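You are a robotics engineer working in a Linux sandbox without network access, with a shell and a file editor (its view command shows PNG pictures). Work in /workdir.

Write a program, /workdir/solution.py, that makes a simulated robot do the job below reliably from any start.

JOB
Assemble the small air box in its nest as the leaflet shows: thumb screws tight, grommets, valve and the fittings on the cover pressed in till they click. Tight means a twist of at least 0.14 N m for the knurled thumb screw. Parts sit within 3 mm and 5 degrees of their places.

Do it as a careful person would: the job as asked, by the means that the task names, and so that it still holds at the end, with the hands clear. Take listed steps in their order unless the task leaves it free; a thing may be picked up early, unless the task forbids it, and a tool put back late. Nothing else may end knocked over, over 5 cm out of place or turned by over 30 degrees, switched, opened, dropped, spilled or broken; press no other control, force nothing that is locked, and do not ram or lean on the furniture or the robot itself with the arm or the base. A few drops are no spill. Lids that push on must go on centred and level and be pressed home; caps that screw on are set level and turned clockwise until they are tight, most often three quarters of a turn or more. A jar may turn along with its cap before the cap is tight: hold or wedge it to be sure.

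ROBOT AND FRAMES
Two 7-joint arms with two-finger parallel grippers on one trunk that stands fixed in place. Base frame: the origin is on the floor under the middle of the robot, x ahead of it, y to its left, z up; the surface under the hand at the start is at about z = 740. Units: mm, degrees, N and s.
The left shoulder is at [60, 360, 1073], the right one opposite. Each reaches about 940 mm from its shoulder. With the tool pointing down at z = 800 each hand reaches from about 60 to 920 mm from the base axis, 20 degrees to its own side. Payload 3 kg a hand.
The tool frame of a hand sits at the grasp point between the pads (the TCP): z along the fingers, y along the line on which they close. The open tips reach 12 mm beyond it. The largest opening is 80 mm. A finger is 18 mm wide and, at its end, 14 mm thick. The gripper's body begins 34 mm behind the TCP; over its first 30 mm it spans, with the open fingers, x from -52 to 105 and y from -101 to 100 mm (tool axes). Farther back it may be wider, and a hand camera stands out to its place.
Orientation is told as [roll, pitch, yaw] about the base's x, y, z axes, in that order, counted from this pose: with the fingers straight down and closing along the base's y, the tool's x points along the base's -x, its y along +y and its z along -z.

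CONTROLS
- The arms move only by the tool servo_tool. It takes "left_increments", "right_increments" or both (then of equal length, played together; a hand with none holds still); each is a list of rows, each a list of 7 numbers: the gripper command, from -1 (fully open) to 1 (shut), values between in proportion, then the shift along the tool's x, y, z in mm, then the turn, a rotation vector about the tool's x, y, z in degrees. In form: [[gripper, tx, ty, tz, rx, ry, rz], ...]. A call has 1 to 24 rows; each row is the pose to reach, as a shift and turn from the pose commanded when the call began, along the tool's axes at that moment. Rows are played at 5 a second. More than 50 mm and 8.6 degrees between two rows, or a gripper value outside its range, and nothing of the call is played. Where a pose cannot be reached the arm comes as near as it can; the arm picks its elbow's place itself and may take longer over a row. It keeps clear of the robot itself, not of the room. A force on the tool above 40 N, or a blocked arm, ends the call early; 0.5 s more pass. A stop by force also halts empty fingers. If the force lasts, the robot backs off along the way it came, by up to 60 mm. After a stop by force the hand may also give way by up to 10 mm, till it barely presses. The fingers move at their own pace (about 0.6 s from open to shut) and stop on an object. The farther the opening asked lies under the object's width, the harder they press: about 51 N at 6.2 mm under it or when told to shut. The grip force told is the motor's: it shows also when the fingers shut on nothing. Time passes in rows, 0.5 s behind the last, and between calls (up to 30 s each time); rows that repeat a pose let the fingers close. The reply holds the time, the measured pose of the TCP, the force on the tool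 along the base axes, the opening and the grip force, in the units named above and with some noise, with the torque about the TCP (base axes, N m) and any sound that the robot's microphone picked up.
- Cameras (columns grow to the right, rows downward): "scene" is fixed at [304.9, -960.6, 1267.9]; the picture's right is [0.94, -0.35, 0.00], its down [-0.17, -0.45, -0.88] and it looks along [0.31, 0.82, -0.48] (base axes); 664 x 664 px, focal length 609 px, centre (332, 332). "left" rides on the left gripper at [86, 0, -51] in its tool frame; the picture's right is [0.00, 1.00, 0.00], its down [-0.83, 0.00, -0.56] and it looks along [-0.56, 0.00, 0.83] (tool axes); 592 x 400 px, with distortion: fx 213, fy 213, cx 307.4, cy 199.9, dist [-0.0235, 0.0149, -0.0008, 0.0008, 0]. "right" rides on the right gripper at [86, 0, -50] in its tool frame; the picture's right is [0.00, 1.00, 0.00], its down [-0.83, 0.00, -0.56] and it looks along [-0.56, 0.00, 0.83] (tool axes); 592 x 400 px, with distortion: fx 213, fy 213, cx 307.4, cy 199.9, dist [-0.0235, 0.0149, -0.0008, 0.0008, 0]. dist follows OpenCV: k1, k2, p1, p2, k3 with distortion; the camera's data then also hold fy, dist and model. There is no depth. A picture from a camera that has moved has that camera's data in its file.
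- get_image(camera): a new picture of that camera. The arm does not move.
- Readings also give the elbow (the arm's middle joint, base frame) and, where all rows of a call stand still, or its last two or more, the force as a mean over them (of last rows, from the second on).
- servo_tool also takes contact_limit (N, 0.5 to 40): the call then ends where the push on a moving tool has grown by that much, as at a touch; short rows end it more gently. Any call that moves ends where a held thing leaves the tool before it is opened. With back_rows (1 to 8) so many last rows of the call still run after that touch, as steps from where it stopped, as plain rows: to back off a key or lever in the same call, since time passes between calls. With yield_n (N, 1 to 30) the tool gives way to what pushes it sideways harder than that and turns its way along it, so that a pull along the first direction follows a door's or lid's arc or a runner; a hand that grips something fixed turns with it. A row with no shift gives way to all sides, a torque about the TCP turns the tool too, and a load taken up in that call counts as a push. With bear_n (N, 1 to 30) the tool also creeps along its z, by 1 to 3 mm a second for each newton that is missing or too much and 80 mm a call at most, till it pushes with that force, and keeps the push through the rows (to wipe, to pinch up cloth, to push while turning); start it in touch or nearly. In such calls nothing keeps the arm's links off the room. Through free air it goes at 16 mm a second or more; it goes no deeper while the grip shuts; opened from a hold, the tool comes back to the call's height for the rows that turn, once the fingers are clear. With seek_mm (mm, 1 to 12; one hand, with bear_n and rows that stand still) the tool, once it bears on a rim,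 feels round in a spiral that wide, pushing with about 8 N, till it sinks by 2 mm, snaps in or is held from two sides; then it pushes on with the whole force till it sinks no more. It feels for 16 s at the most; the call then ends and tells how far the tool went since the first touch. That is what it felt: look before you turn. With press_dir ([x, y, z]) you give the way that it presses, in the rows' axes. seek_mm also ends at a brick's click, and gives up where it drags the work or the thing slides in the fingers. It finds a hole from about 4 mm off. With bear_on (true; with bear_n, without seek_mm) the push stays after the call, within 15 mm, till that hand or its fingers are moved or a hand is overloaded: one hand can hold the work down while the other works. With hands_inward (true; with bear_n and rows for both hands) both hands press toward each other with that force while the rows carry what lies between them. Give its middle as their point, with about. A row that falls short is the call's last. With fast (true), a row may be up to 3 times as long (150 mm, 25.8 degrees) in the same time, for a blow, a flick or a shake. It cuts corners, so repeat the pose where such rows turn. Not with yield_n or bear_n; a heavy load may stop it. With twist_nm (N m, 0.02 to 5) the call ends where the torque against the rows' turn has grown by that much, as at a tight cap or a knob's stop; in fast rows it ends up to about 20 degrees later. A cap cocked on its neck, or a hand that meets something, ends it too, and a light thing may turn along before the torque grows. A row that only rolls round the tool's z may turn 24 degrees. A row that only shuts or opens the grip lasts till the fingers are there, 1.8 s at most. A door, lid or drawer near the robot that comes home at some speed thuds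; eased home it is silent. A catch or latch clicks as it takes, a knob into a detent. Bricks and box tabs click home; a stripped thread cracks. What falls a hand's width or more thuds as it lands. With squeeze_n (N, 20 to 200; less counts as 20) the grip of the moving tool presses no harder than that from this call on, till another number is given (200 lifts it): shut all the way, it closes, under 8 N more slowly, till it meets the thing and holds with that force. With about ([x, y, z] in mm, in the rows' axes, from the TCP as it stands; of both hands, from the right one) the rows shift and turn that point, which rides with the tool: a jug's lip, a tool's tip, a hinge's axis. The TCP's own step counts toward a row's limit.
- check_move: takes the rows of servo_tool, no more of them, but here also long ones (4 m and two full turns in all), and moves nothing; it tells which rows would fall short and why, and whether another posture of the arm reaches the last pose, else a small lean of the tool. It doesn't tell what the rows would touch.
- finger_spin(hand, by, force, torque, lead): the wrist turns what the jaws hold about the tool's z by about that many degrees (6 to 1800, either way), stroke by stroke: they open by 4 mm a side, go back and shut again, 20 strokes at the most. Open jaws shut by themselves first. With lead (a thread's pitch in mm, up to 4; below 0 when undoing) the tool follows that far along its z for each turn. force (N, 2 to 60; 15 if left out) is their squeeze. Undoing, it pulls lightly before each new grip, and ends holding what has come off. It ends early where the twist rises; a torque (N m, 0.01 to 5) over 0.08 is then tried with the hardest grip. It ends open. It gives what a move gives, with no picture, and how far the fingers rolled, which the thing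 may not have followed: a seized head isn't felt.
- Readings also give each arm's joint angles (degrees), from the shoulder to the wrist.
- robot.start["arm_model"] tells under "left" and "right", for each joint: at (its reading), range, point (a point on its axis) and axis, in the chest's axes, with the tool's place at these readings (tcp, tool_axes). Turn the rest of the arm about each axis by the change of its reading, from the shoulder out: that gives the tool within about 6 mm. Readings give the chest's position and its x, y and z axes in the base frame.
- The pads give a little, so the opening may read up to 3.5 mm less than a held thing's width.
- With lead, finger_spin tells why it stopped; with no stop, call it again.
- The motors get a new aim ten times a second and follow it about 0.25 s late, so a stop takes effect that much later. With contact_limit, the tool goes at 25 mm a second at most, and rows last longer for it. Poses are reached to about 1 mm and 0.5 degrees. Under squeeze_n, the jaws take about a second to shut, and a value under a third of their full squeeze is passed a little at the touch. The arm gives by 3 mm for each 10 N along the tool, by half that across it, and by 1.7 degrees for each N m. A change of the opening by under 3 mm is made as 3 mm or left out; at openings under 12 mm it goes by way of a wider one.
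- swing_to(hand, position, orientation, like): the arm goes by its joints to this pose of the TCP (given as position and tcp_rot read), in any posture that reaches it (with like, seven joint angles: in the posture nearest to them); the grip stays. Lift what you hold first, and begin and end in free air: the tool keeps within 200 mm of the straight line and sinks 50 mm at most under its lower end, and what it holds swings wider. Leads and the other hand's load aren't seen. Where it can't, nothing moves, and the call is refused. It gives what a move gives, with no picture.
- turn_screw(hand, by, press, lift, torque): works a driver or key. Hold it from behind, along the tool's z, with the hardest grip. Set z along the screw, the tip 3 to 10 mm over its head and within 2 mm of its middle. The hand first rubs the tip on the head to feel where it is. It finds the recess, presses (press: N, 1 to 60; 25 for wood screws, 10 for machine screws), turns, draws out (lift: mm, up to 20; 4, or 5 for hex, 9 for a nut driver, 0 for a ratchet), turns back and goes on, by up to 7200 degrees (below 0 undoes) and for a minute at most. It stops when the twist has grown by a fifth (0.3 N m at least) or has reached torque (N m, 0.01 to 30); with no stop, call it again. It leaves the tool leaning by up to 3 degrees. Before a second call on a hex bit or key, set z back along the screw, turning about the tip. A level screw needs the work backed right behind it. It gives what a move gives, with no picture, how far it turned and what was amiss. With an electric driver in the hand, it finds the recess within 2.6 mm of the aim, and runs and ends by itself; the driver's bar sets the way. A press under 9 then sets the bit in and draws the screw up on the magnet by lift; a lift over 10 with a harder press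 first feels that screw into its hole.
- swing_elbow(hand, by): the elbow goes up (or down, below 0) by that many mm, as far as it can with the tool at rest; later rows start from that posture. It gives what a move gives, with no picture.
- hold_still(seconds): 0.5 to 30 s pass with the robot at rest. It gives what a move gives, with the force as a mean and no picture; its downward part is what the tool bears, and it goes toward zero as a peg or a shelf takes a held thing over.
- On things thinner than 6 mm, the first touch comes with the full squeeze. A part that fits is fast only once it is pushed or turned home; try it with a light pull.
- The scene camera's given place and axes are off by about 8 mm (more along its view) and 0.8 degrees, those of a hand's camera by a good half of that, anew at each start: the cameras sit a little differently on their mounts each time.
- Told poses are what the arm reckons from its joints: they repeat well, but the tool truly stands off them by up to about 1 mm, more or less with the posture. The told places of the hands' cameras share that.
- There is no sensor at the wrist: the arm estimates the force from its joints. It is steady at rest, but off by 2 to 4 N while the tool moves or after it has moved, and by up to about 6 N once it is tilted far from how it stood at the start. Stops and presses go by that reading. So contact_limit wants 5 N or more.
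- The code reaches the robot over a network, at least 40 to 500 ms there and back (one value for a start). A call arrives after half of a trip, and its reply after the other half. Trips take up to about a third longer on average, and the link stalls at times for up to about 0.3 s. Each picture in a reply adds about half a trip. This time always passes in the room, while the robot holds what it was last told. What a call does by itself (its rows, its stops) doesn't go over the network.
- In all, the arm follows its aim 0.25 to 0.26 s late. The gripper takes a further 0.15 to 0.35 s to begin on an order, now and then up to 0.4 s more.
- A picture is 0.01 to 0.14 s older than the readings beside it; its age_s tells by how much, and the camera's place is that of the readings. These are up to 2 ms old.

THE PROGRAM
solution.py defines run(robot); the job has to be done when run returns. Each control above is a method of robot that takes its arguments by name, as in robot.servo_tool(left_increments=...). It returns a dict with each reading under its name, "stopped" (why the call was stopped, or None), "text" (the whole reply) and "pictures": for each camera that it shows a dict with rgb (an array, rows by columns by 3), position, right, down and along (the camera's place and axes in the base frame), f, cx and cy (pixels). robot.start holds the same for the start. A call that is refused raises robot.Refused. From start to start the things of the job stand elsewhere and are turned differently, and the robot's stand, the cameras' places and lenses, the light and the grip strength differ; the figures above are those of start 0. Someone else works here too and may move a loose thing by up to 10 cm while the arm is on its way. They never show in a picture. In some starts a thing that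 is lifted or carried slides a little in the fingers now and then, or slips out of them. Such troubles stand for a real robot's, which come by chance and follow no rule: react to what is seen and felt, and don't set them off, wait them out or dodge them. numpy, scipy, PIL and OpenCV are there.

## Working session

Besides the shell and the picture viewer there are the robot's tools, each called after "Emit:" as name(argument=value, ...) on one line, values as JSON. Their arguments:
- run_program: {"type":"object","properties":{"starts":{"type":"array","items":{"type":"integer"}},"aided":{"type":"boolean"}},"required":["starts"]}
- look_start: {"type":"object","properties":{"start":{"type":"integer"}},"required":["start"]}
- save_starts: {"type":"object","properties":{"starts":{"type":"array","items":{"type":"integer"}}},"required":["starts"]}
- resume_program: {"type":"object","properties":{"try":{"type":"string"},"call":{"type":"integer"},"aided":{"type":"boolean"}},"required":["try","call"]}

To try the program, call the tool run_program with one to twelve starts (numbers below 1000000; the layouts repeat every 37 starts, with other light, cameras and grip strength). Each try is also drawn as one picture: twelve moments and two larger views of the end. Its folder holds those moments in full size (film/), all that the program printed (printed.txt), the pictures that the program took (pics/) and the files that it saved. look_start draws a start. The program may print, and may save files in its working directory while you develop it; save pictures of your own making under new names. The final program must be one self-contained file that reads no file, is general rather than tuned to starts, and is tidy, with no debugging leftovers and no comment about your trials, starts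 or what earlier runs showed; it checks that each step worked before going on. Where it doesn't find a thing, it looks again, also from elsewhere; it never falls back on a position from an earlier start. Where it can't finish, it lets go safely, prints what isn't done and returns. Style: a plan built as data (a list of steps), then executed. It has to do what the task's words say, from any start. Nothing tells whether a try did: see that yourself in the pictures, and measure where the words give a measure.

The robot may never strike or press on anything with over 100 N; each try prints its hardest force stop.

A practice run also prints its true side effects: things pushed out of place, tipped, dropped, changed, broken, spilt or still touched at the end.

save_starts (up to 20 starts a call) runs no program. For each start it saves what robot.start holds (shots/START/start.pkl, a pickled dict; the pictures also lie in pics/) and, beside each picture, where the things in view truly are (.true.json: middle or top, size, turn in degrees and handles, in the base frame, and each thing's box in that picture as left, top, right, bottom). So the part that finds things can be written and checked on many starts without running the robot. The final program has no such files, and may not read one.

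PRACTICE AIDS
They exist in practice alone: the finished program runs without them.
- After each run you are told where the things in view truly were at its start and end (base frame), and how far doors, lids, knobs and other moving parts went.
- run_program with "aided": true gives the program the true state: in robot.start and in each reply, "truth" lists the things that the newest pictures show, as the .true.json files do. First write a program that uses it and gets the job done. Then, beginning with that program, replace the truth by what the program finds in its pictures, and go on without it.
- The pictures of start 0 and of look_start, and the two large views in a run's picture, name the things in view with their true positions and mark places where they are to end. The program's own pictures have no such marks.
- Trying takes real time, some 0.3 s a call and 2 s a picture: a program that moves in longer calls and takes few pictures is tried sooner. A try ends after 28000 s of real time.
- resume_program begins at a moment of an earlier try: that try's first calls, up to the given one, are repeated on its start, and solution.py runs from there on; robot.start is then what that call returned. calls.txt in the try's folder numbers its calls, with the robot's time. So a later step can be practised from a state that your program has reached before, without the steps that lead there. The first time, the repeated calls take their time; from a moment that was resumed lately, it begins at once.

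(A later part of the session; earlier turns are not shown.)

```bash
cd /workdir && cat src/28_hand.py src/30_view.py
```

```text
# ------------------------------------------------------- the hand and its room

CAMERA = np.array([86.0, 0, -50.5])     # in the tool frame
TIP = 12.0                              # how far the fingers reach beyond the TCP


def finger_boxes(opening):
    """The fingers as boxes (low corner, high corner) in the tool frame."""
    return np.array([((-x, y0, z0), (x, y1, z1))
                     for x, inner, outer, z0, z1 in ((9, 0, 14, -6, TIP), (10, 4, 20, -16, -6), (10.5, 8, 27, -34, -16))
                     for y0, y1 in ((opening / 2 + inner, opening / 2 + outer), (-opening / 2 - outer, -opening / 2 - inner))])


def box_points(box, step):
    points = np.stack(np.meshgrid(*(np.linspace(a, b, int(np.ceil((b - a) / step)) + 1) for a, b in zip(*box))), -1)
    return points[np.any((points == box[0]) | (points == box[1]), -1)]


@functools.cache
def finger_points(opening):
    return np.vstack([box_points(box, 3.0 if box[1, 2] == TIP else 5.0) for box in finger_boxes(opening)])


BODY = np.vstack([box_points(box, step) for box, step in (        # the gripper's body, the camera and the wrist
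    (((-16, -92, -41), (16, 92, -34)), 11), (((-21, -101, -100), (21, 101, -49)), 14),
    (((-52, -15, -68), (-30, 15, -44)), 12), (((70, -15, -58), (86, 15, -44)), 12), (((86, -15, -78), (99, 15, -53)), 12),
    (((32, -8, -100), (74, 8, -72)), 14), (((-44, -88, -165), (44, 88, -118)), 32), (((-52, -52, -270), (52, 52, -185)), 35))])


class Relief:
    """The height of the highest thing over each square millimetre of the bench."""

    def __init__(self, things=(), corner=(100, -900), heights=None):
        self.corner = np.array(corner)
        self.heights = np.full((1100, 1900), TABLE, "f4") if heights is None else heights
        self._grown = {0: self.heights}
        for thing in things:
            for piece in thing.shape.solids:
                self.add(piece, thing.pose)

    def near(self, point, things=(), reach=330):
        """The part of the relief around a point, with more things in it."""
        low = np.maximum(np.round(point[:2] - self.corner).astype(int) - reach, 0)
        return Relief(things, self.corner + low, self.heights[low[0]:, low[1]:][:2 * reach, :2 * reach].copy())

    def add(self, piece, pose):
        corners = place(pose, np.vstack([piece.low, piece.high]))[:, :2] - self.corner
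        (i0, j0), (i1, j1) = np.clip([corners.min(0), corners.max(0) + 2], 0, self.heights.shape).astype(int)
        normals = piece.normals @ pose[:3, :3].T
        x, y = np.ogrid[i0:i1, j0:j1]
        top, bottom = np.full((i1 - i0, j1 - j0), np.inf), -np.inf
        for (a, b, c), offset in zip(normals, piece.offsets + normals @ pose[:3, 3]):
            z = (offset - a * (x + self.corner[0]) - b * (y + self.corner[1])) / (c if abs(c) > 1e-6 else 1e-6)
            top, bottom = (np.minimum(top, z), bottom) if c >= -1e-6 else (top, np.maximum(bottom, z))
        self.heights[i0:i1, j0:j1] = np.maximum(self.heights[i0:i1, j0:j1], np.where(top >= bottom, top, TABLE))

    def grown(self, within):
        """The greatest heights within so many mm."""
        if within not in self._grown:
            self._grown[within] = cv2.dilate(self.heights, np.ones((2 * within + 1,) * 2, "u1"))
        return self._grown[within]

    def at(self, points, within=0):
        i, j = ((points[..., k] - self.corner[k] + 0.5).astype("i4").clip(0, self.heights.shape[k] - 1) for k in (0, 1))
        return self.grown(within)[i, j]

    def spare(self, poses, points, within):
        """For each pose, how far the points that ride on it stay above the relief."""
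        spare, points = np.zeros(len(poses)), np.c_[points, np.ones(len(points))].T.astype("f4")
        poses = shifted(poses, -np.r_[self.corner, 0]).astype("f4")
        for first in range(0, len(poses), 100):
            x, y, z = (poses[first:first + 100, k] @ points for k in range(3))
            below = cv2.remap(self.grown(within), y, x, cv2.INTER_NEAREST, borderMode=cv2.BORDER_REPLICATE)
            spare[first:first + 100] = np.min(z - below, 1)
        return spare

    def crowding(self, poses, points, grades):
        """For each pose, the price of the first grade (mm beside, mm below, price) that the points keep."""
        prices, i = np.full(len(poses), np.inf), np.arange(len(poses))
        i = i[self.spare(poses, points[::11], grades[-1][0]) > grades[-1][1]]
        for beside, below, price in reversed(grades):
            i = i[self.spare(poses[i], points, beside) > below]
            prices[i] = price
        return prices


BODY_GRADES = ((12, 6, 0), (8, 3.5, 0.4), (4, 1.5, 1.5))
FINGER_GRADES = ((4, 1.4, 0), (2, 0.9, 0.5), (1, 0.7, 1.5), (0, 0.3, 4))

# ------------------------------------------------------------------ pictures

def sample(image, uv, how=cv2.INTER_LINEAR):
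    """The image's values at pixel positions (0 outside it)."""
    at = np.asarray(uv, "f4").reshape(-1, 2)
    padded = np.pad(at, ((0, -len(at) % 256 or 256), (0, 0))).reshape(-1, 256, 2)
    values = cv2.remap(image, padded, None, how).reshape(-1, *image.shape[2:])
    return values[:len(at)].reshape(uv.shape[:-1] + image.shape[2:])


class View:
    """A picture with its camera. The mount holds the correction to the camera's told place."""

    def __init__(self, picture, mount, tool=None, opening=80.0):
        self.rgb, self.mount, self.tool, self.opening = picture["rgb"], mount, tool, opening
        u, _, vt = np.linalg.svd(np.array([picture[k] for k in ("right", "down", "along")], float).T)
        self.told = frame(picture["position"], u @ vt)
        self.f = np.array([picture["f"], picture.get("fy", picture["f"])], float)
        self.centre = np.array([picture["cx"], picture["cy"]], float)
        self.dist = np.array(picture.get("dist", [0] * 5), float)
        self._edges = self._free = self._colours = None

    @property
    def pose(self):
        return self.told @ self.mount

    @property
    def eye(self):
        return self.pose[:3, 3]

    def project(self, points):
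        pose = self.pose
        q = (points - pose[:3, 3]) @ pose[:3, :3]
        z = np.maximum(q[..., 2], 1e-3)
        x, y = np.clip(q[..., 0] / z, -2.5, 2.5), np.clip(q[..., 1] / z, -2.5, 2.5)
        k1, k2, p1, p2, k3 = self.dist
        r2 = x * x + y * y
        radial = 1 + r2 * (k1 + r2 * (k2 + r2 * k3))
        return np.stack([x * radial + 2 * p1 * x * y + p2 * (r2 + 2 * x * x),
                         y * radial + p1 * (r2 + 2 * y * y) + 2 * p2 * x * y], -1) * self.f + self.centre

    def rays(self, uv):
        xy = cv2.undistortPoints(((np.reshape(uv, (-1, 1, 2)) - self.centre) / self.f), np.eye(3), self.dist)
        return unit(np.c_[xy[:, 0], np.ones(len(xy))]) @ self.pose[:3, :3].T

    @property
    def free(self):
        """Where the picture is not covered by the camera's own hand."""
        if self._free is None:
            self._free = np.zeros(self.rgb.shape[:2], "u1")
            self._free[3:-3, 3:-3] = 1
            if self.tool is not None:
                covered = np.zeros_like(self._free)
                covered[352:] = 1
                for box in finger_boxes(self.opening):
                    corners = place(self.tool, list(itertools.product(*box.T)))
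                    cv2.fillConvexPoly(covered, cv2.convexHull(np.round(self.project(corners)).astype("i4")), 1)
                self._free[cv2.dilate(covered, np.ones((7, 7), "u1")) > 0] = 0
        return self._free

    def shows(self, points):
        return sample(self.free, self.project(points), cv2.INTER_NEAREST) > 0

    def edges(self, uv=None):
        """The relative contrast at pixels, as a vector at twice the gradient's angle."""
        if self._edges is None:
            image = cv2.GaussianBlur(self.rgb.astype("f4"), (0, 0), 0.6)
            gx, gy = (cv2.Scharr(image, -1, *d, scale=1 / 32) for d in ((1, 0), (0, 1)))
            doubled = np.dstack([(gx * gx - gy * gy).mean(2), (2 * gx * gy).mean(2)])
            level = cv2.blur(image.mean(2), (5, 5)) + 60
            doubled /= (np.sqrt(np.hypot(doubled[..., 0], doubled[..., 1]) + 1e-6) * level)[..., None]
            self._edges = (doubled * 1e4).astype("i2")
        return (self._edges if uv is None else sample(self._edges, uv)) * np.float32(1e-4)

    def colours(self, uv=None):
        """The colours at pixels, relative to the bare table in the same light."""
        if self._colours is None:
            image = cv2.GaussianBlur(self.rgb.astype("f4"), (0, 0), 0.7)
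            grey = image[:260:4, ::4].reshape(-1, 3)
            grey = grey[grey.min(1) >= min(0.72, np.percentile(grey.min(1) / (grey.max(1) + 1), 90)) * grey.max(1)]
            image /= np.median(grey[grey.sum(1) >= np.percentile(grey.sum(1), 60)], 0) + 1
            light = cv2.morphologyEx(cv2.blur(image.max(2), (5, 5)), cv2.MORPH_CLOSE, np.ones((51, 51), "u1"))
            self._colours = (160 * image / cv2.blur(light, (15, 15)).clip(0.65, 1.2)[..., None]).clip(0, 255).astype("u1")
        return (self._colours if uv is None else sample(self._colours, uv)) / np.float32(160)


FAINT = 0.02        # the relative contrast at which an edge counts half


@dataclass(eq=False)
class Thing:
    kind: str
    shape: Shape
    pose: np.ndarray
    score: float = 0.0

    @property
    def middle(self):
        return place(self.pose, self.shape.middle)

    @property
    def skin(self):
        return place(self.pose, self.shape.skin)

    def at(self, pose):
        return Thing(self.kind, self.shape, pose, self.score)

    def hides(self, points, eye):
        back = inverse(self.pose)
        sight, middle = unit(points - eye), self.middle - eye
        near = np.flatnonzero((np.linalg.norm(np.cross(sight, middle), axis=1) < self.shape.radius)
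                              & (np.linalg.norm(points - eye, axis=1) > np.linalg.norm(middle) - self.shape.radius))
        hidden = np.zeros(len(points), bool)
        hidden[near] = self.shape.hides(place(back, points[near]), place(back, eye))
        return hidden


def seen_edges(thing, view, others=()):
    """The thing's edge samples that a view should show, and the weight of each."""
    i, silhouette = thing.shape.outline(place(inverse(thing.pose), view.eye))
    points = place(thing.pose, thing.shape.points[i])
    keep = view.shows(points)
    for other in others:
        keep[keep] = ~other.hides(points[keep], view.eye)
    return i[keep], (thing.shape.lengths[i] * np.where(silhouette, 1.0, 0.6))[keep]


def edge_pixels(thing, view, i):
    """Edge samples as points, pixels, normals in the picture and pixels per mm along those normals."""
    points = place(thing.pose, thing.shape.points[i])
    uv = view.project(points)
    slopes = np.stack([view.project(points + 0.1 * axis) - uv for axis in (X, Y, Z)], -1) * 10
    along = unit(np.einsum("nij,nj->ni", slopes, thing.shape.tangents[i] @ thing.pose[:3, :3].T))
    normals = np.c_[-along[:, 1], along[:, 0]]
    return points, uv, normals, np.einsum("ni,nij->nj", normals, slopes)


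def doubled(normals):
    return np.stack([normals[..., 0] ** 2 - normals[..., 1] ** 2, 2 * normals[..., 0] * normals[..., 1]], -1)


def match_edges(thing, view, i, reach):
    """Looks for each edge sample across its line: its point, pixels per mm, offset in pixels and strength."""
    points, uv, normals, slopes = edge_pixels(thing, view, i)
    steps = np.arange(-np.ceil(reach) - 1, np.ceil(reach) + 2)
    contrast = np.sum(view.edges(uv[:, None] + normals[:, None] * steps[:, None])
                      * doubled(normals)[:, None], -1).clip(0)
    before, here, after = contrast[:, :-2], contrast[:, 1:-1], contrast[:, 2:]
    strength = np.where((here >= before) & (here > after), here ** 2 / (here ** 2 + FAINT ** 2), 0)
    offsets = steps[1:-1] + 0.5 * (after - before) / np.maximum(2 * here - before - after, 1e-6)
    best = np.argmax(strength * (0.3 + here) / (1 + (offsets / (0.6 * reach)) ** 2), axis=1)
    rows = np.arange(len(i))
    return points, slopes, offsets[rows, best].clip(-reach - 1, reach + 1), strength[rows, best]


def robust_solve(J, offsets, weights, scale, prior, wish=0.0):
    """Least squares with outliers weighed down; prior is each unknown's stiffness toward its wish."""
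    x = np.zeros(J.shape[1])
    for _ in range(3):
        w = weights / (1 + ((offsets - J @ x) / scale) ** 2) ** 2
        x = np.linalg.solve(J.T @ (J * w[:, None]) + np.diag(prior), J.T @ (w * offsets) + prior * wish)
    return x


def motion_rows(points, slopes, about):
    """Pixels per mm of shift and per degree of turn about a point."""
    return np.c_[slopes, np.radians(np.cross(points - about, slopes))]


def nudged(T, x, about):
    return shifted(twisted(T, turn(unit(x[3:]), np.linalg.norm(x[3:])), about), x[:3])


ANY_WAY = np.array([1, 1, 1, 0.1, 0.1, 0.1]) * 0.3      # stiffness against shifts and turns in a fit
LEVEL = np.array([0.3, 0.3, 0.3, 1e9, 1e9, 0.03])
RESTING = np.array([0.3, 0.3, 1e9, 1e9, 1e9, 0.03])


def fit(thing, views, others=(), reaches=(6, 4, 3, 2, 1.5), stiff=ANY_WAY):
    """The thing moved onto the edges in the views. Its score is the share of its edges that are there."""
    thing = thing.at(thing.pose)
    others = [o for o in others if o is not thing]
    seen = looked_from = None
    for reach in reaches:
        if seen is None or gap(looked_from, thing.pose)[0] > 3 or gap(looked_from, thing.pose)[1] > 4:
            seen, looked_from = [(v, *seen_edges(thing, v, others)) for v in views], thing.pose
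            seen = [s for s in seen if len(s[1]) > 5]
        if not seen:
            thing.score = 0.0
            return thing
        points, slopes, offsets, strength = map(np.concatenate,
                                                zip(*(match_edges(thing, v, i, reach) for v, i, _ in seen)))
        weights = np.concatenate([w for _, _, w in seen])
        J = motion_rows(points, slopes, thing.middle)
        x = robust_solve(J, offsets, weights * strength, max(0.7 * reach, 1.0), stiff)
        thing.pose = nudged(thing.pose, x, thing.middle)
    thing.score = np.sum(weights * strength * np.exp(-0.5 * ((offsets - J @ x) / 0.8) ** 2)) / (weights.sum() + 15)
    return thing


def calibrate(things, views, reaches=(18, 15, 12, 10, 8, 6, 5, 4, 3, 2, 2, 1.5)):
    """Fits things that rest on the table as one, together with the mounts of the views' cameras."""
    mounts = list({id(v.mount): v.mount for v in views}.values())
    prior, about = np.concatenate([RESTING] + [[0.5] * 3 + [20.0] * 3] * len(mounts)), things[0].middle
    seen = [(t, v, *seen_edges(t, v, [o for o in things if o is not t])) for t in things for v in views]
    for reach in reaches:
        rows = []
        for thing, view, i, weights in (s for s in seen if len(s[2]) > 20):
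            points, slopes, offsets, strength = match_edges(thing, view, i, reach)
            J = np.zeros((len(i), 1 + len(mounts), 6))
            J[:, 0] = motion_rows(points, slopes, about)
            J[:, 1 + [id(m) for m in mounts].index(id(view.mount))] = \
                -motion_rows(place(inverse(view.pose), points), slopes @ view.pose[:3, :3], 0)
            rows.append((J.reshape(len(i), -1), offsets, weights * strength))
        x = robust_solve(*map(np.concatenate, zip(*rows)), max(0.7 * reach, 1.0), prior).reshape(-1, 6)
        for thing in things:
            thing.pose = nudged(thing.pose, x[0], about)
        for mount, step in zip(mounts, x[1:]):
            mount[:] = mount @ nudged(np.eye(4), step, np.zeros(3))
    for view in views:
        view._free = None
```

```bash
cd /workdir && cat src/40_arm.py src/50_find.py
```

```text
# ---------------------------------------------------------------------- arms

class Chain:
    """An arm with its elbow up. A posture is the forearm's bearing and dip and the three angles of the wrist."""

    def __init__(self, start, side):
        model = start["arm_model"][side]
        points, axes, tcp = (np.array(model[key]) for key in ("point", "axis", "tcp"))
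        self.shoulder = start["chest position"] + points[1] @ start["chest axes"]
        self.upper, self.fore = np.linalg.norm(points[3] - points[[1, 4]], axis=1)
        self.crank = np.degrees(np.arcsin(np.linalg.norm(np.cross(unit(points[4] - points[3]), axes[4]))))
        self.length, self.offset = abs((tcp - points[5]) @ axes[6]), np.linalg.norm(np.cross(tcp - points[5], axes[6]))
        self.rolls = np.sort(np.sign(axes[6] @ model["tool_axes"][2]) * np.array(model["range"][6]))

    def solve(self, poses):
        """The postures for tool poses, and about how many degrees each is from a limit (below 0: out of reach)."""
        along = poses[:, :3, 2]
        hub = poses[:, :3, 3] - self.length * along - self.shoulder
        out = unit(hub * (1, 1, 0))
        for _ in range(10):
            wrist = hub - self.offset * out
            span, bearing = np.linalg.norm(wrist, axis=1), np.arctan2(wrist[:, 1], wrist[:, 0])
            corner = np.arccos(np.clip((span ** 2 + self.fore ** 2 - self.upper ** 2) / (2 * span * self.fore), -1, 1))
            dip = corner - np.arcsin(wrist[:, 2] / span) + np.radians(self.crank)
            forearm = np.c_[np.cos(dip) * np.cos(bearing), np.cos(dip) * np.sin(bearing), -np.sin(dip)]
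            out = forearm + out * (self.offset * np.cos(dip) / np.hypot(wrist[:, 0], wrist[:, 1]))[:, None]
            out = unit(out - along * np.sum(out * along, 1, keepdims=True))
        bearing, dip, hinge = np.degrees(bearing), np.degrees(dip), np.cross(out, along)[:, None]
        before, after = (hinge @ turn(Z, bearing) @ turn(Y, 90 + dip))[:, 0], (hinge @ poses[:, :3, :3])[:, 0]
        twist, bend, roll = np.degrees([np.arctan2(-before[:, 0], before[:, 1]),
                                        np.arctan2(np.sum(forearm * out, 1), np.sum(forearm * along, 1)),
                                        np.arctan2(after[:, 0], after[:, 1])])
        roll = (roll - self.rolls.mean() + 180) % 360 + self.rolls.mean() - 180
        room = np.min([roll - self.rolls[0] - 3, self.rolls[1] - 3 - roll, 130 - abs(twist), bend - abs(twist) / 9, 160 - bend,
                       (self.upper + self.fore - 2 - span) / 2, (span - 220) / 2,
                       90 - 30 * np.linalg.norm(hub - self.offset * out - wrist, axis=1)], axis=0)
        return np.c_[bearing, dip, twist, bend, roll], room

    def sweep(self, A, B):
        """Poses from A (left out) to B along the straight way, with the wrist's joints turning evenly."""
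        a, b = self.solve(np.array([A, B]))[0]
        for count in itertools.count(int(gap(A, B)[0] / 45) + 1):
            t = np.linspace(0, 1, count + 1)[:, None]
            bearing, dip, twist, bend, roll = (a + (b - a) * t).T
            R = turn(Z, bearing) @ turn(Y, 90 + dip) @ turn(Z, twist) @ turn(Y, bend) @ turn(Z, roll)
            if np.linalg.norm(rotvec(R[1:] @ np.swapaxes(R[:-1], 1, 2)), axis=1).max() < 8 and abs(b - a).max() < 10 * count:
                return list(frame(A[:3, 3] + (B[:3, 3] - A[:3, 3]) * t, R)[1:])


def between(A, B, mm=45.0, degrees=8.0):
    """Poses from A (left out) to B along the straight way."""
    distance, turned = gap(A, B)
    t = np.linspace(0, 1, int(np.ceil(max(distance / mm, turned / degrees, 1))) + 1)[1:, None]
    way = Rotation.from_rotvec(rotvec(A[:3, :3].T @ B[:3, :3]) * t, degrees=True).as_matrix()
    return list(frame(A[:3, 3] + (B[:3, 3] - A[:3, 3]) * t, A[:3, :3] @ way))


class Arm:
    def __init__(self, robot, side):
        self.robot, self.side, self.chain = robot, side, Chain(robot.start, side)
        self.mount = np.eye(4)
        self.read(robot.start)
        self.asked = self.opening

    def read(self, reply):
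        rpy = Rotation.from_euler("xyz", reply[self.side + "_tcp_rot"], degrees=True)
        self.pose = frame(reply[self.side + "_position"], rpy.as_matrix() @ DOWN)
        self.joints, self.force = (np.array(reply[self.side + k], float) for k in ("_joint angles", "_force"))
        self.opening, self.reply = reply[self.side + "_gripper_width"], reply
        return reply

    def rows(self, poses):
        steps = inverse(self.pose) @ np.array(poses)
        rows = np.c_[np.full(len(steps), 1 - self.asked / 40), steps[:, :3, 3], rotvec(steps[:, :3, :3])]
        return {self.side + "_increments": rows.tolist()}

    def play(self, poses, opening=None, **options):
        """Runs through the poses. False if the arm was stopped or fell short."""
        self.asked = self.asked if opening is None else float(np.clip(opening, 0, 80))
        for first in range(0, len(poses), 24):
            reply = self.read(self.robot.servo_tool(**self.rows(poses[first:first + 24]), **options))
            if reply["stopped"] or any("out of reach" in key for key in reply):
                return False
        return True

    def move(self, pose, opening=None, speed=225.0, **options):
        return self.play(between(self.pose, pose, speed / 5) + [pose], opening, **options)

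    def settle(self, pose, within=0.25):
        """Takes out what a move has left over."""
        for _ in range(2):
            if gap(self.pose, pose)[0] > within:
                self.move(pose)

    def jaws(self, opening, **options):
        self.play([self.pose], opening, **options)

    def look(self):
        picture = self.robot.get_image(camera=self.side)["pictures"][self.side]
        return View(picture, self.mount, self.pose, self.opening)

# ------------------------------------------------------------- finding things

# A colour: red, green and blue as shares of the largest, their tolerance, and the range of the largest.
COLOURS = {
    "blue": ((0.36, 0.54, 1), 0.27, 0.0, 2.0),
    "black": ((1, 1, 1), 0.3, 0.0, 0.68),
    "orange": ((1, 0.5, 0.3), 0.22, 0.2, 2.0),
    "red": ((1, 0.33, 0.28), 0.24, 0.15, 2.0),
    "yellow": ((1, 0.78, 0.36), 0.27, 0.15, 2.0),
    "green": ((0.35, 1, 0.5), 0.38, 0.1, 2.0),
    "rubber": ((0.95, 0.95, 1), 0.3, 0.0, 0.72),
    "grey": ((0.93, 0.95, 1), 0.36, 0.0, 2.0),
}
BENCH = (260, 1040, -680, 680)      # where things may lie: the least and greatest x and y


def has_colour(colours, name):
    hue, tolerance, darkest, lightest = COLOURS[name]
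    r, g, b = np.moveaxis(colours, -1, 0)
    value = np.maximum(np.maximum(r, g), b)
    miss = sum(((channel + 0.05) / (value + 0.05) - share) ** 2 for channel, share in zip((r, g, b), hue))
    return (miss < tolerance ** 2) & (value >= darkest) & (value <= lightest)


def lattice(box, heights, step):
    return np.stack(np.meshgrid(np.arange(box[0], box[1], step), np.arange(box[2], box[3], step), heights,
                                indexing="ij"), -1).astype("f4")


def vote(views, points, test):
    """For each point, the share of the views near it in which test(view, pixels) gives 1; -1 abstains."""
    shape, points = points.shape[:-1], points.reshape(-1, 3)
    yes, asked = np.zeros(len(points)), np.full(len(points), 0.25)
    for view in views:
        distance = np.linalg.norm(points - view.eye.astype("f4"), axis=1)
        i = np.flatnonzero(distance < 380)
        uv = view.project(points[i])
        shown = sample(view.free, uv, cv2.INTER_NEAREST) > 0
        i, answers = i[shown], test(view, uv[shown])
        yes[i] += (answers > 0) * (200 / distance[i]) ** 2
        asked[i] += (answers >= 0) * (200 / distance[i]) ** 2
    return (yes / asked).reshape(shape)


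def peaks(values, size, least):
    """The indices of the local maxima, the highest first."""
    at = np.argwhere((values == ndimage.maximum_filter(values, size)) & (values > least))
    return at[np.argsort(-values[tuple(at.T)])]


def nearest_views(thing, views, count=6, others=()):
    """The views that show a thing best."""
    def worth(view):
        points = skin[view.shows(skin)]
        for other in others:
            points = points[~other.hides(points, view.eye)]
        return (len(points) / len(skin)) ** 0.5 / np.linalg.norm(view.eye - thing.middle)

    skin = thing.skin[::len(thing.shape.skin) // 40]
    worths = {view: worth(view) for view in views if np.linalg.norm(view.eye - thing.middle) < 420}
    return [v for v in sorted(worths, key=worths.get, reverse=True)[:count] if worths[v] > 0.3 * max(worths.values())]


LARGE = {"housing": ("black", 50), "cover": ("black", 10), "grid": ("black", 5), "filter": ("orange", 20)}


def flat_guesses(kind, views, box=BENCH, step=3.5):
    """Poses at which a large thing, flat on the table, would cover a patch of its colour."""
    colour, height = LARGE[kind]
    shape, points = SHAPES[kind], lattice(box, [TABLE + height], step)
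    seen = vote(views, points, lambda view, uv: has_colour(view.colours(uv), colour))[..., 0].astype("f4")
    half, yaws, match = int(shape.radius / step) + 5, np.arange(0, 180, 4.0), []
    for yaw in yaws:
        cells = np.round(shape.skin[shape.skin_colours == ""] @ turn(Z, yaw).T / step).astype(int) + half
        inside = np.zeros((2 * half + 1,) * 2, "u1")
        inside[cells[:, 0], cells[:, 1]] = 1
        around = cv2.dilate(inside, np.ones((7, 7), "u1")) - inside
        match.append(cv2.filter2D(seen, -1, inside / inside.sum() - around / around.sum(), borderType=cv2.BORDER_CONSTANT))
    return [flat(*points[i, j, 0, :2], TABLE, yaws[np.argmax([m[i, j] for m in match])] + flip)
            for i, j in peaks(np.max(match, 0), 21, 0.05)[:4] for flip in (0, 180)]


def find_large(kind, views, others):
    guesses = [Thing(kind, SHAPES[kind], pose) for pose in flat_guesses(kind, views)]
    return max((fit(t, nearest_views(t, views, 4), others, (9, 7, 5, 4, 3, 2), RESTING) for t in guesses),
               key=lambda t: t.score, default=None)


def find_station(views):
    """The housing in its nest and the trays behind it. The cameras' mounts are corrected on them."""
    def blue_behind(pose):
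        return vote(views, place(pose, SHAPES["trays"].skin[::9]), lambda v, uv: has_colour(v.colours(uv), "blue")).mean()

    pose = max(flat_guesses("housing", views), key=blue_behind, default=np.eye(4))
    station = [Thing(kind, SHAPES[kind], pose) for kind in ("housing", "trays")]
    if blue_behind(pose) < 0.4:
        return station
    near = [v for v in views if np.linalg.norm(station[1].skin[::9] - v.eye, axis=1).min() < 270
            or np.linalg.norm(station[0].middle - v.eye) < 270]
    calibrate(station, near)
    return [fit(t, nearest_views(t, near, 8), station, (2, 1.5), RESTING) for t in station]


SMALL = {"cap": "red", "valve": "red", "bung": "yellow", "bush": "yellow", "elbow": "green", "straightener": "grey",
         "grommet": "rubber", "screw": "grey", "baffle": "grey", "sensor": "grey"}
NOT_ROUND = ("baffle", "elbow", "sensor")
LYING = {"screw": (75, 90), "bush": (80, 90)}       # the tilts at which a part rests on its side, if not only at 90


def covered(view, things, colour=None):
    """Where the things' pieces (those of one colour, if given) lie in the picture."""
    mask = np.zeros(view.rgb.shape[:2], "u1")
    for thing in things:
        for piece in (p for p in thing.shape.solids if colour is None or (p.colour or "") == colour):
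            points = place(thing.pose, piece.wire)
            ahead = (points - view.eye) @ view.pose[:3, 2] > 5
            if ahead.any():
                cv2.fillConvexPoly(mask, cv2.convexHull(np.round(view.project(points[ahead])).astype("i4")), 1)
    return mask


def strange(view, known):
    """1 where the picture shows neither the bare table nor a known thing, 0 where it does, -1 where it can't tell."""
    def morph(mask, how, size):
        return cv2.morphologyEx(mask.astype("u1"), how, cv2.getStructuringElement(cv2.MORPH_ELLIPSE, (size, size))) > 0

    colours, edges = view.colours(), view.edges()
    blue, bright = has_colour(colours, "blue"), ~has_colour(colours, "grey")
    trays = covered(view, [t for t in known if t.kind == "trays"])
    plain = covered(view, [t for t in known if t.kind in ("housing", "cover", "grid", "scenery")], "")
    rest = covered(view, [t for t in known if t.kind not in ("trays", "housing", "cover", "grid", "scenery")]) \
        | covered(view, known, "card")
    sharp = (np.hypot(edges[..., 0], edges[..., 1]) > 0.035) & ~morph(trays | plain | rest, cv2.MORPH_DILATE, 9)
    dark = has_colour(colours, "rubber") & morph(sharp, cv2.MORPH_DILATE, 11)
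    odd = np.where(trays, ~blue, bright | dark | morph(sharp, cv2.MORPH_CLOSE, 11))
    odd = morph(odd & ~(blue & morph(trays, cv2.MORPH_DILATE, 7)), cv2.MORPH_OPEN, 5)
    hidden = morph(plain, cv2.MORPH_DILATE, 3) & ~(bright & odd) | morph(rest, cv2.MORPH_DILATE, 5)
    return np.where(hidden, -1, odd).astype("i2")


def spots(kind, points, weights):
    """The middles of the places where the weights gather, the fullest first."""
    reach, weights = min(SHAPES[kind].radius, 40), weights.copy()
    cells = ((points[:, :2] - points[:, :2].min(0, initial=1e9)) / 3 + 0.5).astype(int)
    while weights.sum() > 1:
        mass = np.zeros(cells.max(0) + 1, "f4")
        np.maximum.at(mass, tuple(cells.T), weights)
        mass = cv2.GaussianBlur(mass, (0, 0), reach / 9, borderType=cv2.BORDER_CONSTANT)[tuple(cells.T)]
        if mass.max() < 0.04:
            return
        middle = points[np.argmax(mass)]
        share = weights * (1 - np.sum((points - middle)[:, :2] ** 2, 1) / reach ** 2).clip(1e-9)
        yield share @ points / share.sum()
        weights[np.linalg.norm((points - middle)[:, :2], axis=1) < 0.7 * reach] = 0


def sphere(count):
    k = np.arange(count) + 0.5
    return turn(Z, 137.508 * k) @ turn(Y, np.degrees(np.arccos(1 - 2 * k / count)))


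@functools.cache
def turns_of(kind):
    """Ways in which a part may lie, the upright one first, and the weights of its edges as seen from all round."""
    shape, yaws = SHAPES[kind], turn(Z, np.arange(0, 360, 6 if kind == "baffle" else 22.5))
    if kind == "baffle":
        turns = np.concatenate([yaws[:30], yaws @ turn(Y, 80)])
    elif kind in NOT_ROUND:
        turns = np.concatenate([yaws, (sphere(44)[:, None] @ yaws).reshape(-1, 3, 3)])
    else:
        turns = np.concatenate([[np.eye(3), turn(Y, 180)], sphere(70),
                                *(turn(Z, np.arange(0, 360, 12)) @ turn(Y, a) for a in LYING.get(kind, [90]))])
    eyes = sphere(200)[:, :, 2]
    weights = np.zeros((len(eyes), len(shape.points)), "f4")
    for row, eye in zip(weights, eyes):
        i, silhouette = shape.outline(shape.middle + 200 * eye)
        row[i] = shape.lengths[i] * np.where(silhouette, 1.0, 0.6)
    return turns, eyes, weights


def guesses_near(kind, centre, floor, views):
    """Poses near a point, between the table and a floor, that put a part's edges on the views' edges; the best first."""
    shape, (turns, eyes, table) = SHAPES[kind], turns_of(kind)
    wide, middle = 3 * round(min(0.45 * shape.radius, 18) / 3), shape.skin.mean(0)
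    offsets = (shape.points - middle) @ np.swapaxes(turns, 1, 2)
    tangents = shape.tangents @ np.swapaxes(turns, 1, 2)
    bottom = floor - 21 if floor > TABLE + 21 else TABLE - 2
    shifts = lattice((-wide, wide + 1) * 2, np.arange(bottom + 5, floor + 30, 3) - centre[2], 3).reshape(-1, 3)
    lowest = centre[2] + shifts[:, 2] + offsets[..., 2].min(1)[:, None]
    possible = (lowest > bottom) & (lowest < floor + 3)
    shifts, possible = shifts[possible.any(0)], possible[:, possible.any(0)]
    hits, total = np.zeros(possible.shape, "f4"), np.full((len(turns), 1), 15.0)
    for view in views:
        weights = table[np.argmax((view.eye - centre) @ turns @ eyes.T, axis=1)]
        h, i = np.nonzero(weights)
        uv = view.project(centre + offsets[h, i])
        along = view.project(centre + offsets[h, i] + 0.1 * tangents[h, i]) - uv
        slant = np.round(np.arctan2(along[:, 0], -along[:, 1]) * 8 / np.pi).astype(int) % 8
        moves = np.round(view.project(centre + shifts) - view.project(centre)).astype(int)
        low, high = np.floor(uv.min(0)) + moves.min(0), np.ceil(uv.max(0)) + moves.max(0) + 1
        if (high - low).max() > 500:
            continue
        contrast = view.edges(np.dstack(np.meshgrid(*map(np.arange, low, high))))
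        size = np.hypot(contrast[..., :1], contrast[..., 1:])
        contrast = cv2.GaussianBlur(contrast * size / (size ** 2 + FAINT ** 2), (0, 0), 0.9)
        strength = contrast @ np.array([(np.cos(a), np.sin(a)) for a in np.arange(8) * np.pi / 4], "f4").T
        strides = 8 * np.array([1, strength.shape[1]])
        cells, cell = np.unique(np.round(uv - low).astype(int) @ strides + slant, return_inverse=True)
        moves, move = np.unique(moves @ strides, return_inverse=True)
        template = sparse.csr_matrix((weights[h, i], (h, cell)), (len(turns), len(cells)))
        hits += (template @ np.maximum(strength, 0.5 * strength).take(cells[:, None] + moves))[:, move]
        total += weights.sum(1, keepdims=True)
    merits, guesses = possible * hits / total, []
    worth = merits.max(1) * total[:, 0] ** 0.2
    while len(guesses) < 5 and worth.max() > 0:
        h = np.argmax(worth * (turns[:, 2, 2] > 0.999) if not guesses else worth)
        guesses.append(Thing(kind, shape, frame(centre + shifts[np.argmax(merits[h])] - turns[h] @ middle, turns[h]), merits[h].max()))
        worth[(angle(turns[:, :, 2], turns[h, :, 2]) < 25) & ((kind not in NOT_ROUND) | (angle(turns[:, :, 0], turns[h, :, 0]) < 25))] = 0
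    return [t for t in guesses if t.score > max(0.7 * merits.max(), 0.1)]


def guesses_in_holes(kind, centre, others):
    """The part standing in a hole near a point, as deep as it goes."""
    shape = SHAPES[kind]
    for other, hole in ((t, h) for t in others if t.kind == "trays" for h in t.shape.holes):
        at = hole.high.mean(0)
        if np.linalg.norm((place(other.pose, at) - centre)[:2]) < 0.5 * shape.radius + 5:
            for yaw in (0, 90, 180, 270) if kind in NOT_ROUND else (0,):
                poses = (flat(*at[:2], z, yaw) for z in np.arange(2, at[2] - 4))
                for pose in itertools.islice((T for T in poses if not other.shape.blocks(place(T, shape.skin), 0.5).any()), 1):
                    yield Thing(kind, shape, other.pose @ pose)


def judged(thing, views, others, relief):
    """The thing, its score lowered if little of it shows, if its colour is wrong, or if it couldn't lie so."""
    right = seen = 0
    for view in views:
        points, normals = thing.skin[::3], thing.shape.skin_normals[::3] @ thing.pose[:3, :3].T
        keep = (np.sum(normals * unit(view.eye - points), 1) > 0.3) & view.shows(points)
        for other in others:
            keep[keep] = ~other.hides(points[keep], view.eye)
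        colours, own = view.colours(view.project(points[keep])), thing.shape.skin_colours[::3][keep]
        right += np.where(own == "blue", has_colour(colours, "blue"), has_colour(colours, SMALL[thing.kind])).sum()
        seen += keep.sum()
    sunk = np.any([thing.skin[:, 2] < TABLE - 2.5] + [o.shape.blocks(place(inverse(o.pose), thing.skin), 2) for o in others], 0)
    afloat = np.min(thing.skin[:, 2] - relief.at(thing.skin, 2))
    thing.colour = right / (seen + 1)
    thing.shown = seen / max(len(views), 1) / len(thing.shape.skin[::3])
    thing.edge = thing.score
    thing.score *= min(1, thing.colour / 0.65) * min(1, thing.shown / 0.16) ** 0.5 * np.exp(-8 * sunk.mean() - max(afloat - 3, 0) / 15)
    return thing


def at_rest(thing, views, others, relief):
    """The thing in a nearby pose in which it could rest on a level floor, if the views bear that out."""
    axis, found = thing.pose[:3, 2], [thing]
    for lean in (a for a in (0, 180, *LYING.get(thing.kind, [90])) if abs(a - tilt(thing.pose)) < 18):
        across = unit(np.cross(Z, axis + 1e-6 * X))
        rest = thing.at(twisted(thing.pose, turn(across, lean - tilt(thing.pose)), thing.middle))
        drop = np.min(rest.skin[:, 2] - relief.at(rest.skin))
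        for aside in (0, -3, 3) if thing.kind in LYING and 0 < lean < 180 else (0,):
            guess = rest.at(shifted(rest.pose, aside * across - drop * Z * (abs(drop) < 4)))
            found.append(judged(fit(guess, views, others, (3, 2, 2, 1.5), RESTING if abs(drop) < 4 else LEVEL),
                                views, others, relief))
    return max(found, key=lambda t: t.score * (0.88 if t is thing else 1))


def best_near(kind, centre, views, known, relief):
    """A part's best pose near a point."""
    probe = Thing(kind, SHAPES[kind], frame(centre - SHAPES[kind].middle + 6 * Z))
    others = [t for t in known if np.linalg.norm(t.middle - centre) < t.shape.radius + 50]
    views = nearest_views(probe, views, 6, others)
    guesses = guesses_near(kind, centre, min(relief.at(centre, 12), centre[2] + 8), views[:4])
    found = [fit(t, views, others, (4, 3, 2, 1.5)) for t in guesses] \
        + [fit(t, views, others, (2, 1.5), LEVEL) for t in guesses_in_holes(kind, centre, others)]
    best = max((judged(t, views, others, relief) for t in found), key=lambda t: t.score, default=probe)
    return at_rest(best, views, others, relief) if best.score > 0.2 else best


def find_small(wanted, views, known, box):
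    """The small parts in a region; wanted tells how many of each kind there are at most."""
    def mark(view, uv):
        return sample(marks[view], uv, cv2.INTER_NEAREST)

    def coloured(view, uv):
        return np.where(mark(view, uv) > 0, has_colour(view.colours(uv), SMALL[kind]), mark(view, uv))

    relief, points = Relief(known), lattice(box, [7, 13, 20, 45], 3.0)
    points[..., 2] += relief.at(points) * (1, 1, 1, 0) + (0, 0, 0, TABLE)      # the last is for a screw on its tip
    points = points[(points[..., 2] > relief.at(points)) & (Relief(t for t in known if t.kind == "scenery").at(points) == TABLE)]
    marks, found = {view: strange(view, known) for view in views}, []
    points = points[vote(views, points, mark) > 0.3]
    for kind in (k for k in SMALL if wanted.get(k)):
        tries = wanted[kind] + (8 if kind in ("sensor", "baffle", "elbow") else 20)
        t0=time.process_time(); centres=[]; guesses=[]; best=[]
        for centre in itertools.islice(spots(kind, points, vote(views, points, coloured) ** 3 * np.where(points[:, 2] == TABLE + 45, 3 * (kind == "screw"), 1)), tries):
            centres.append(centre)
            guesses.append(best_near(kind, centre, views, known + found, relief))
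            best = []
            for thing in sorted(guesses, key=lambda t: -t.score):
                if thing.score > 0.3 and all(np.linalg.norm(t.middle - thing.middle) > 11 for t in found + best):
                    best.append(thing)
            if sum(t.score > SURE.get(kind, 0.5) for t in best) >= wanted[kind]:
                break
        DEBUG.append((kind, guesses,centres,time.process_time()-t0))
        for thing in best[:wanted[kind]]:
            found.append(thing)
            points = points[thing.shape.depth(place(inverse(thing.pose), points)) < -7]
    return found
DEBUG=[]
SURE={"grommet":.58,"screw":.42,"sensor":.4}
```

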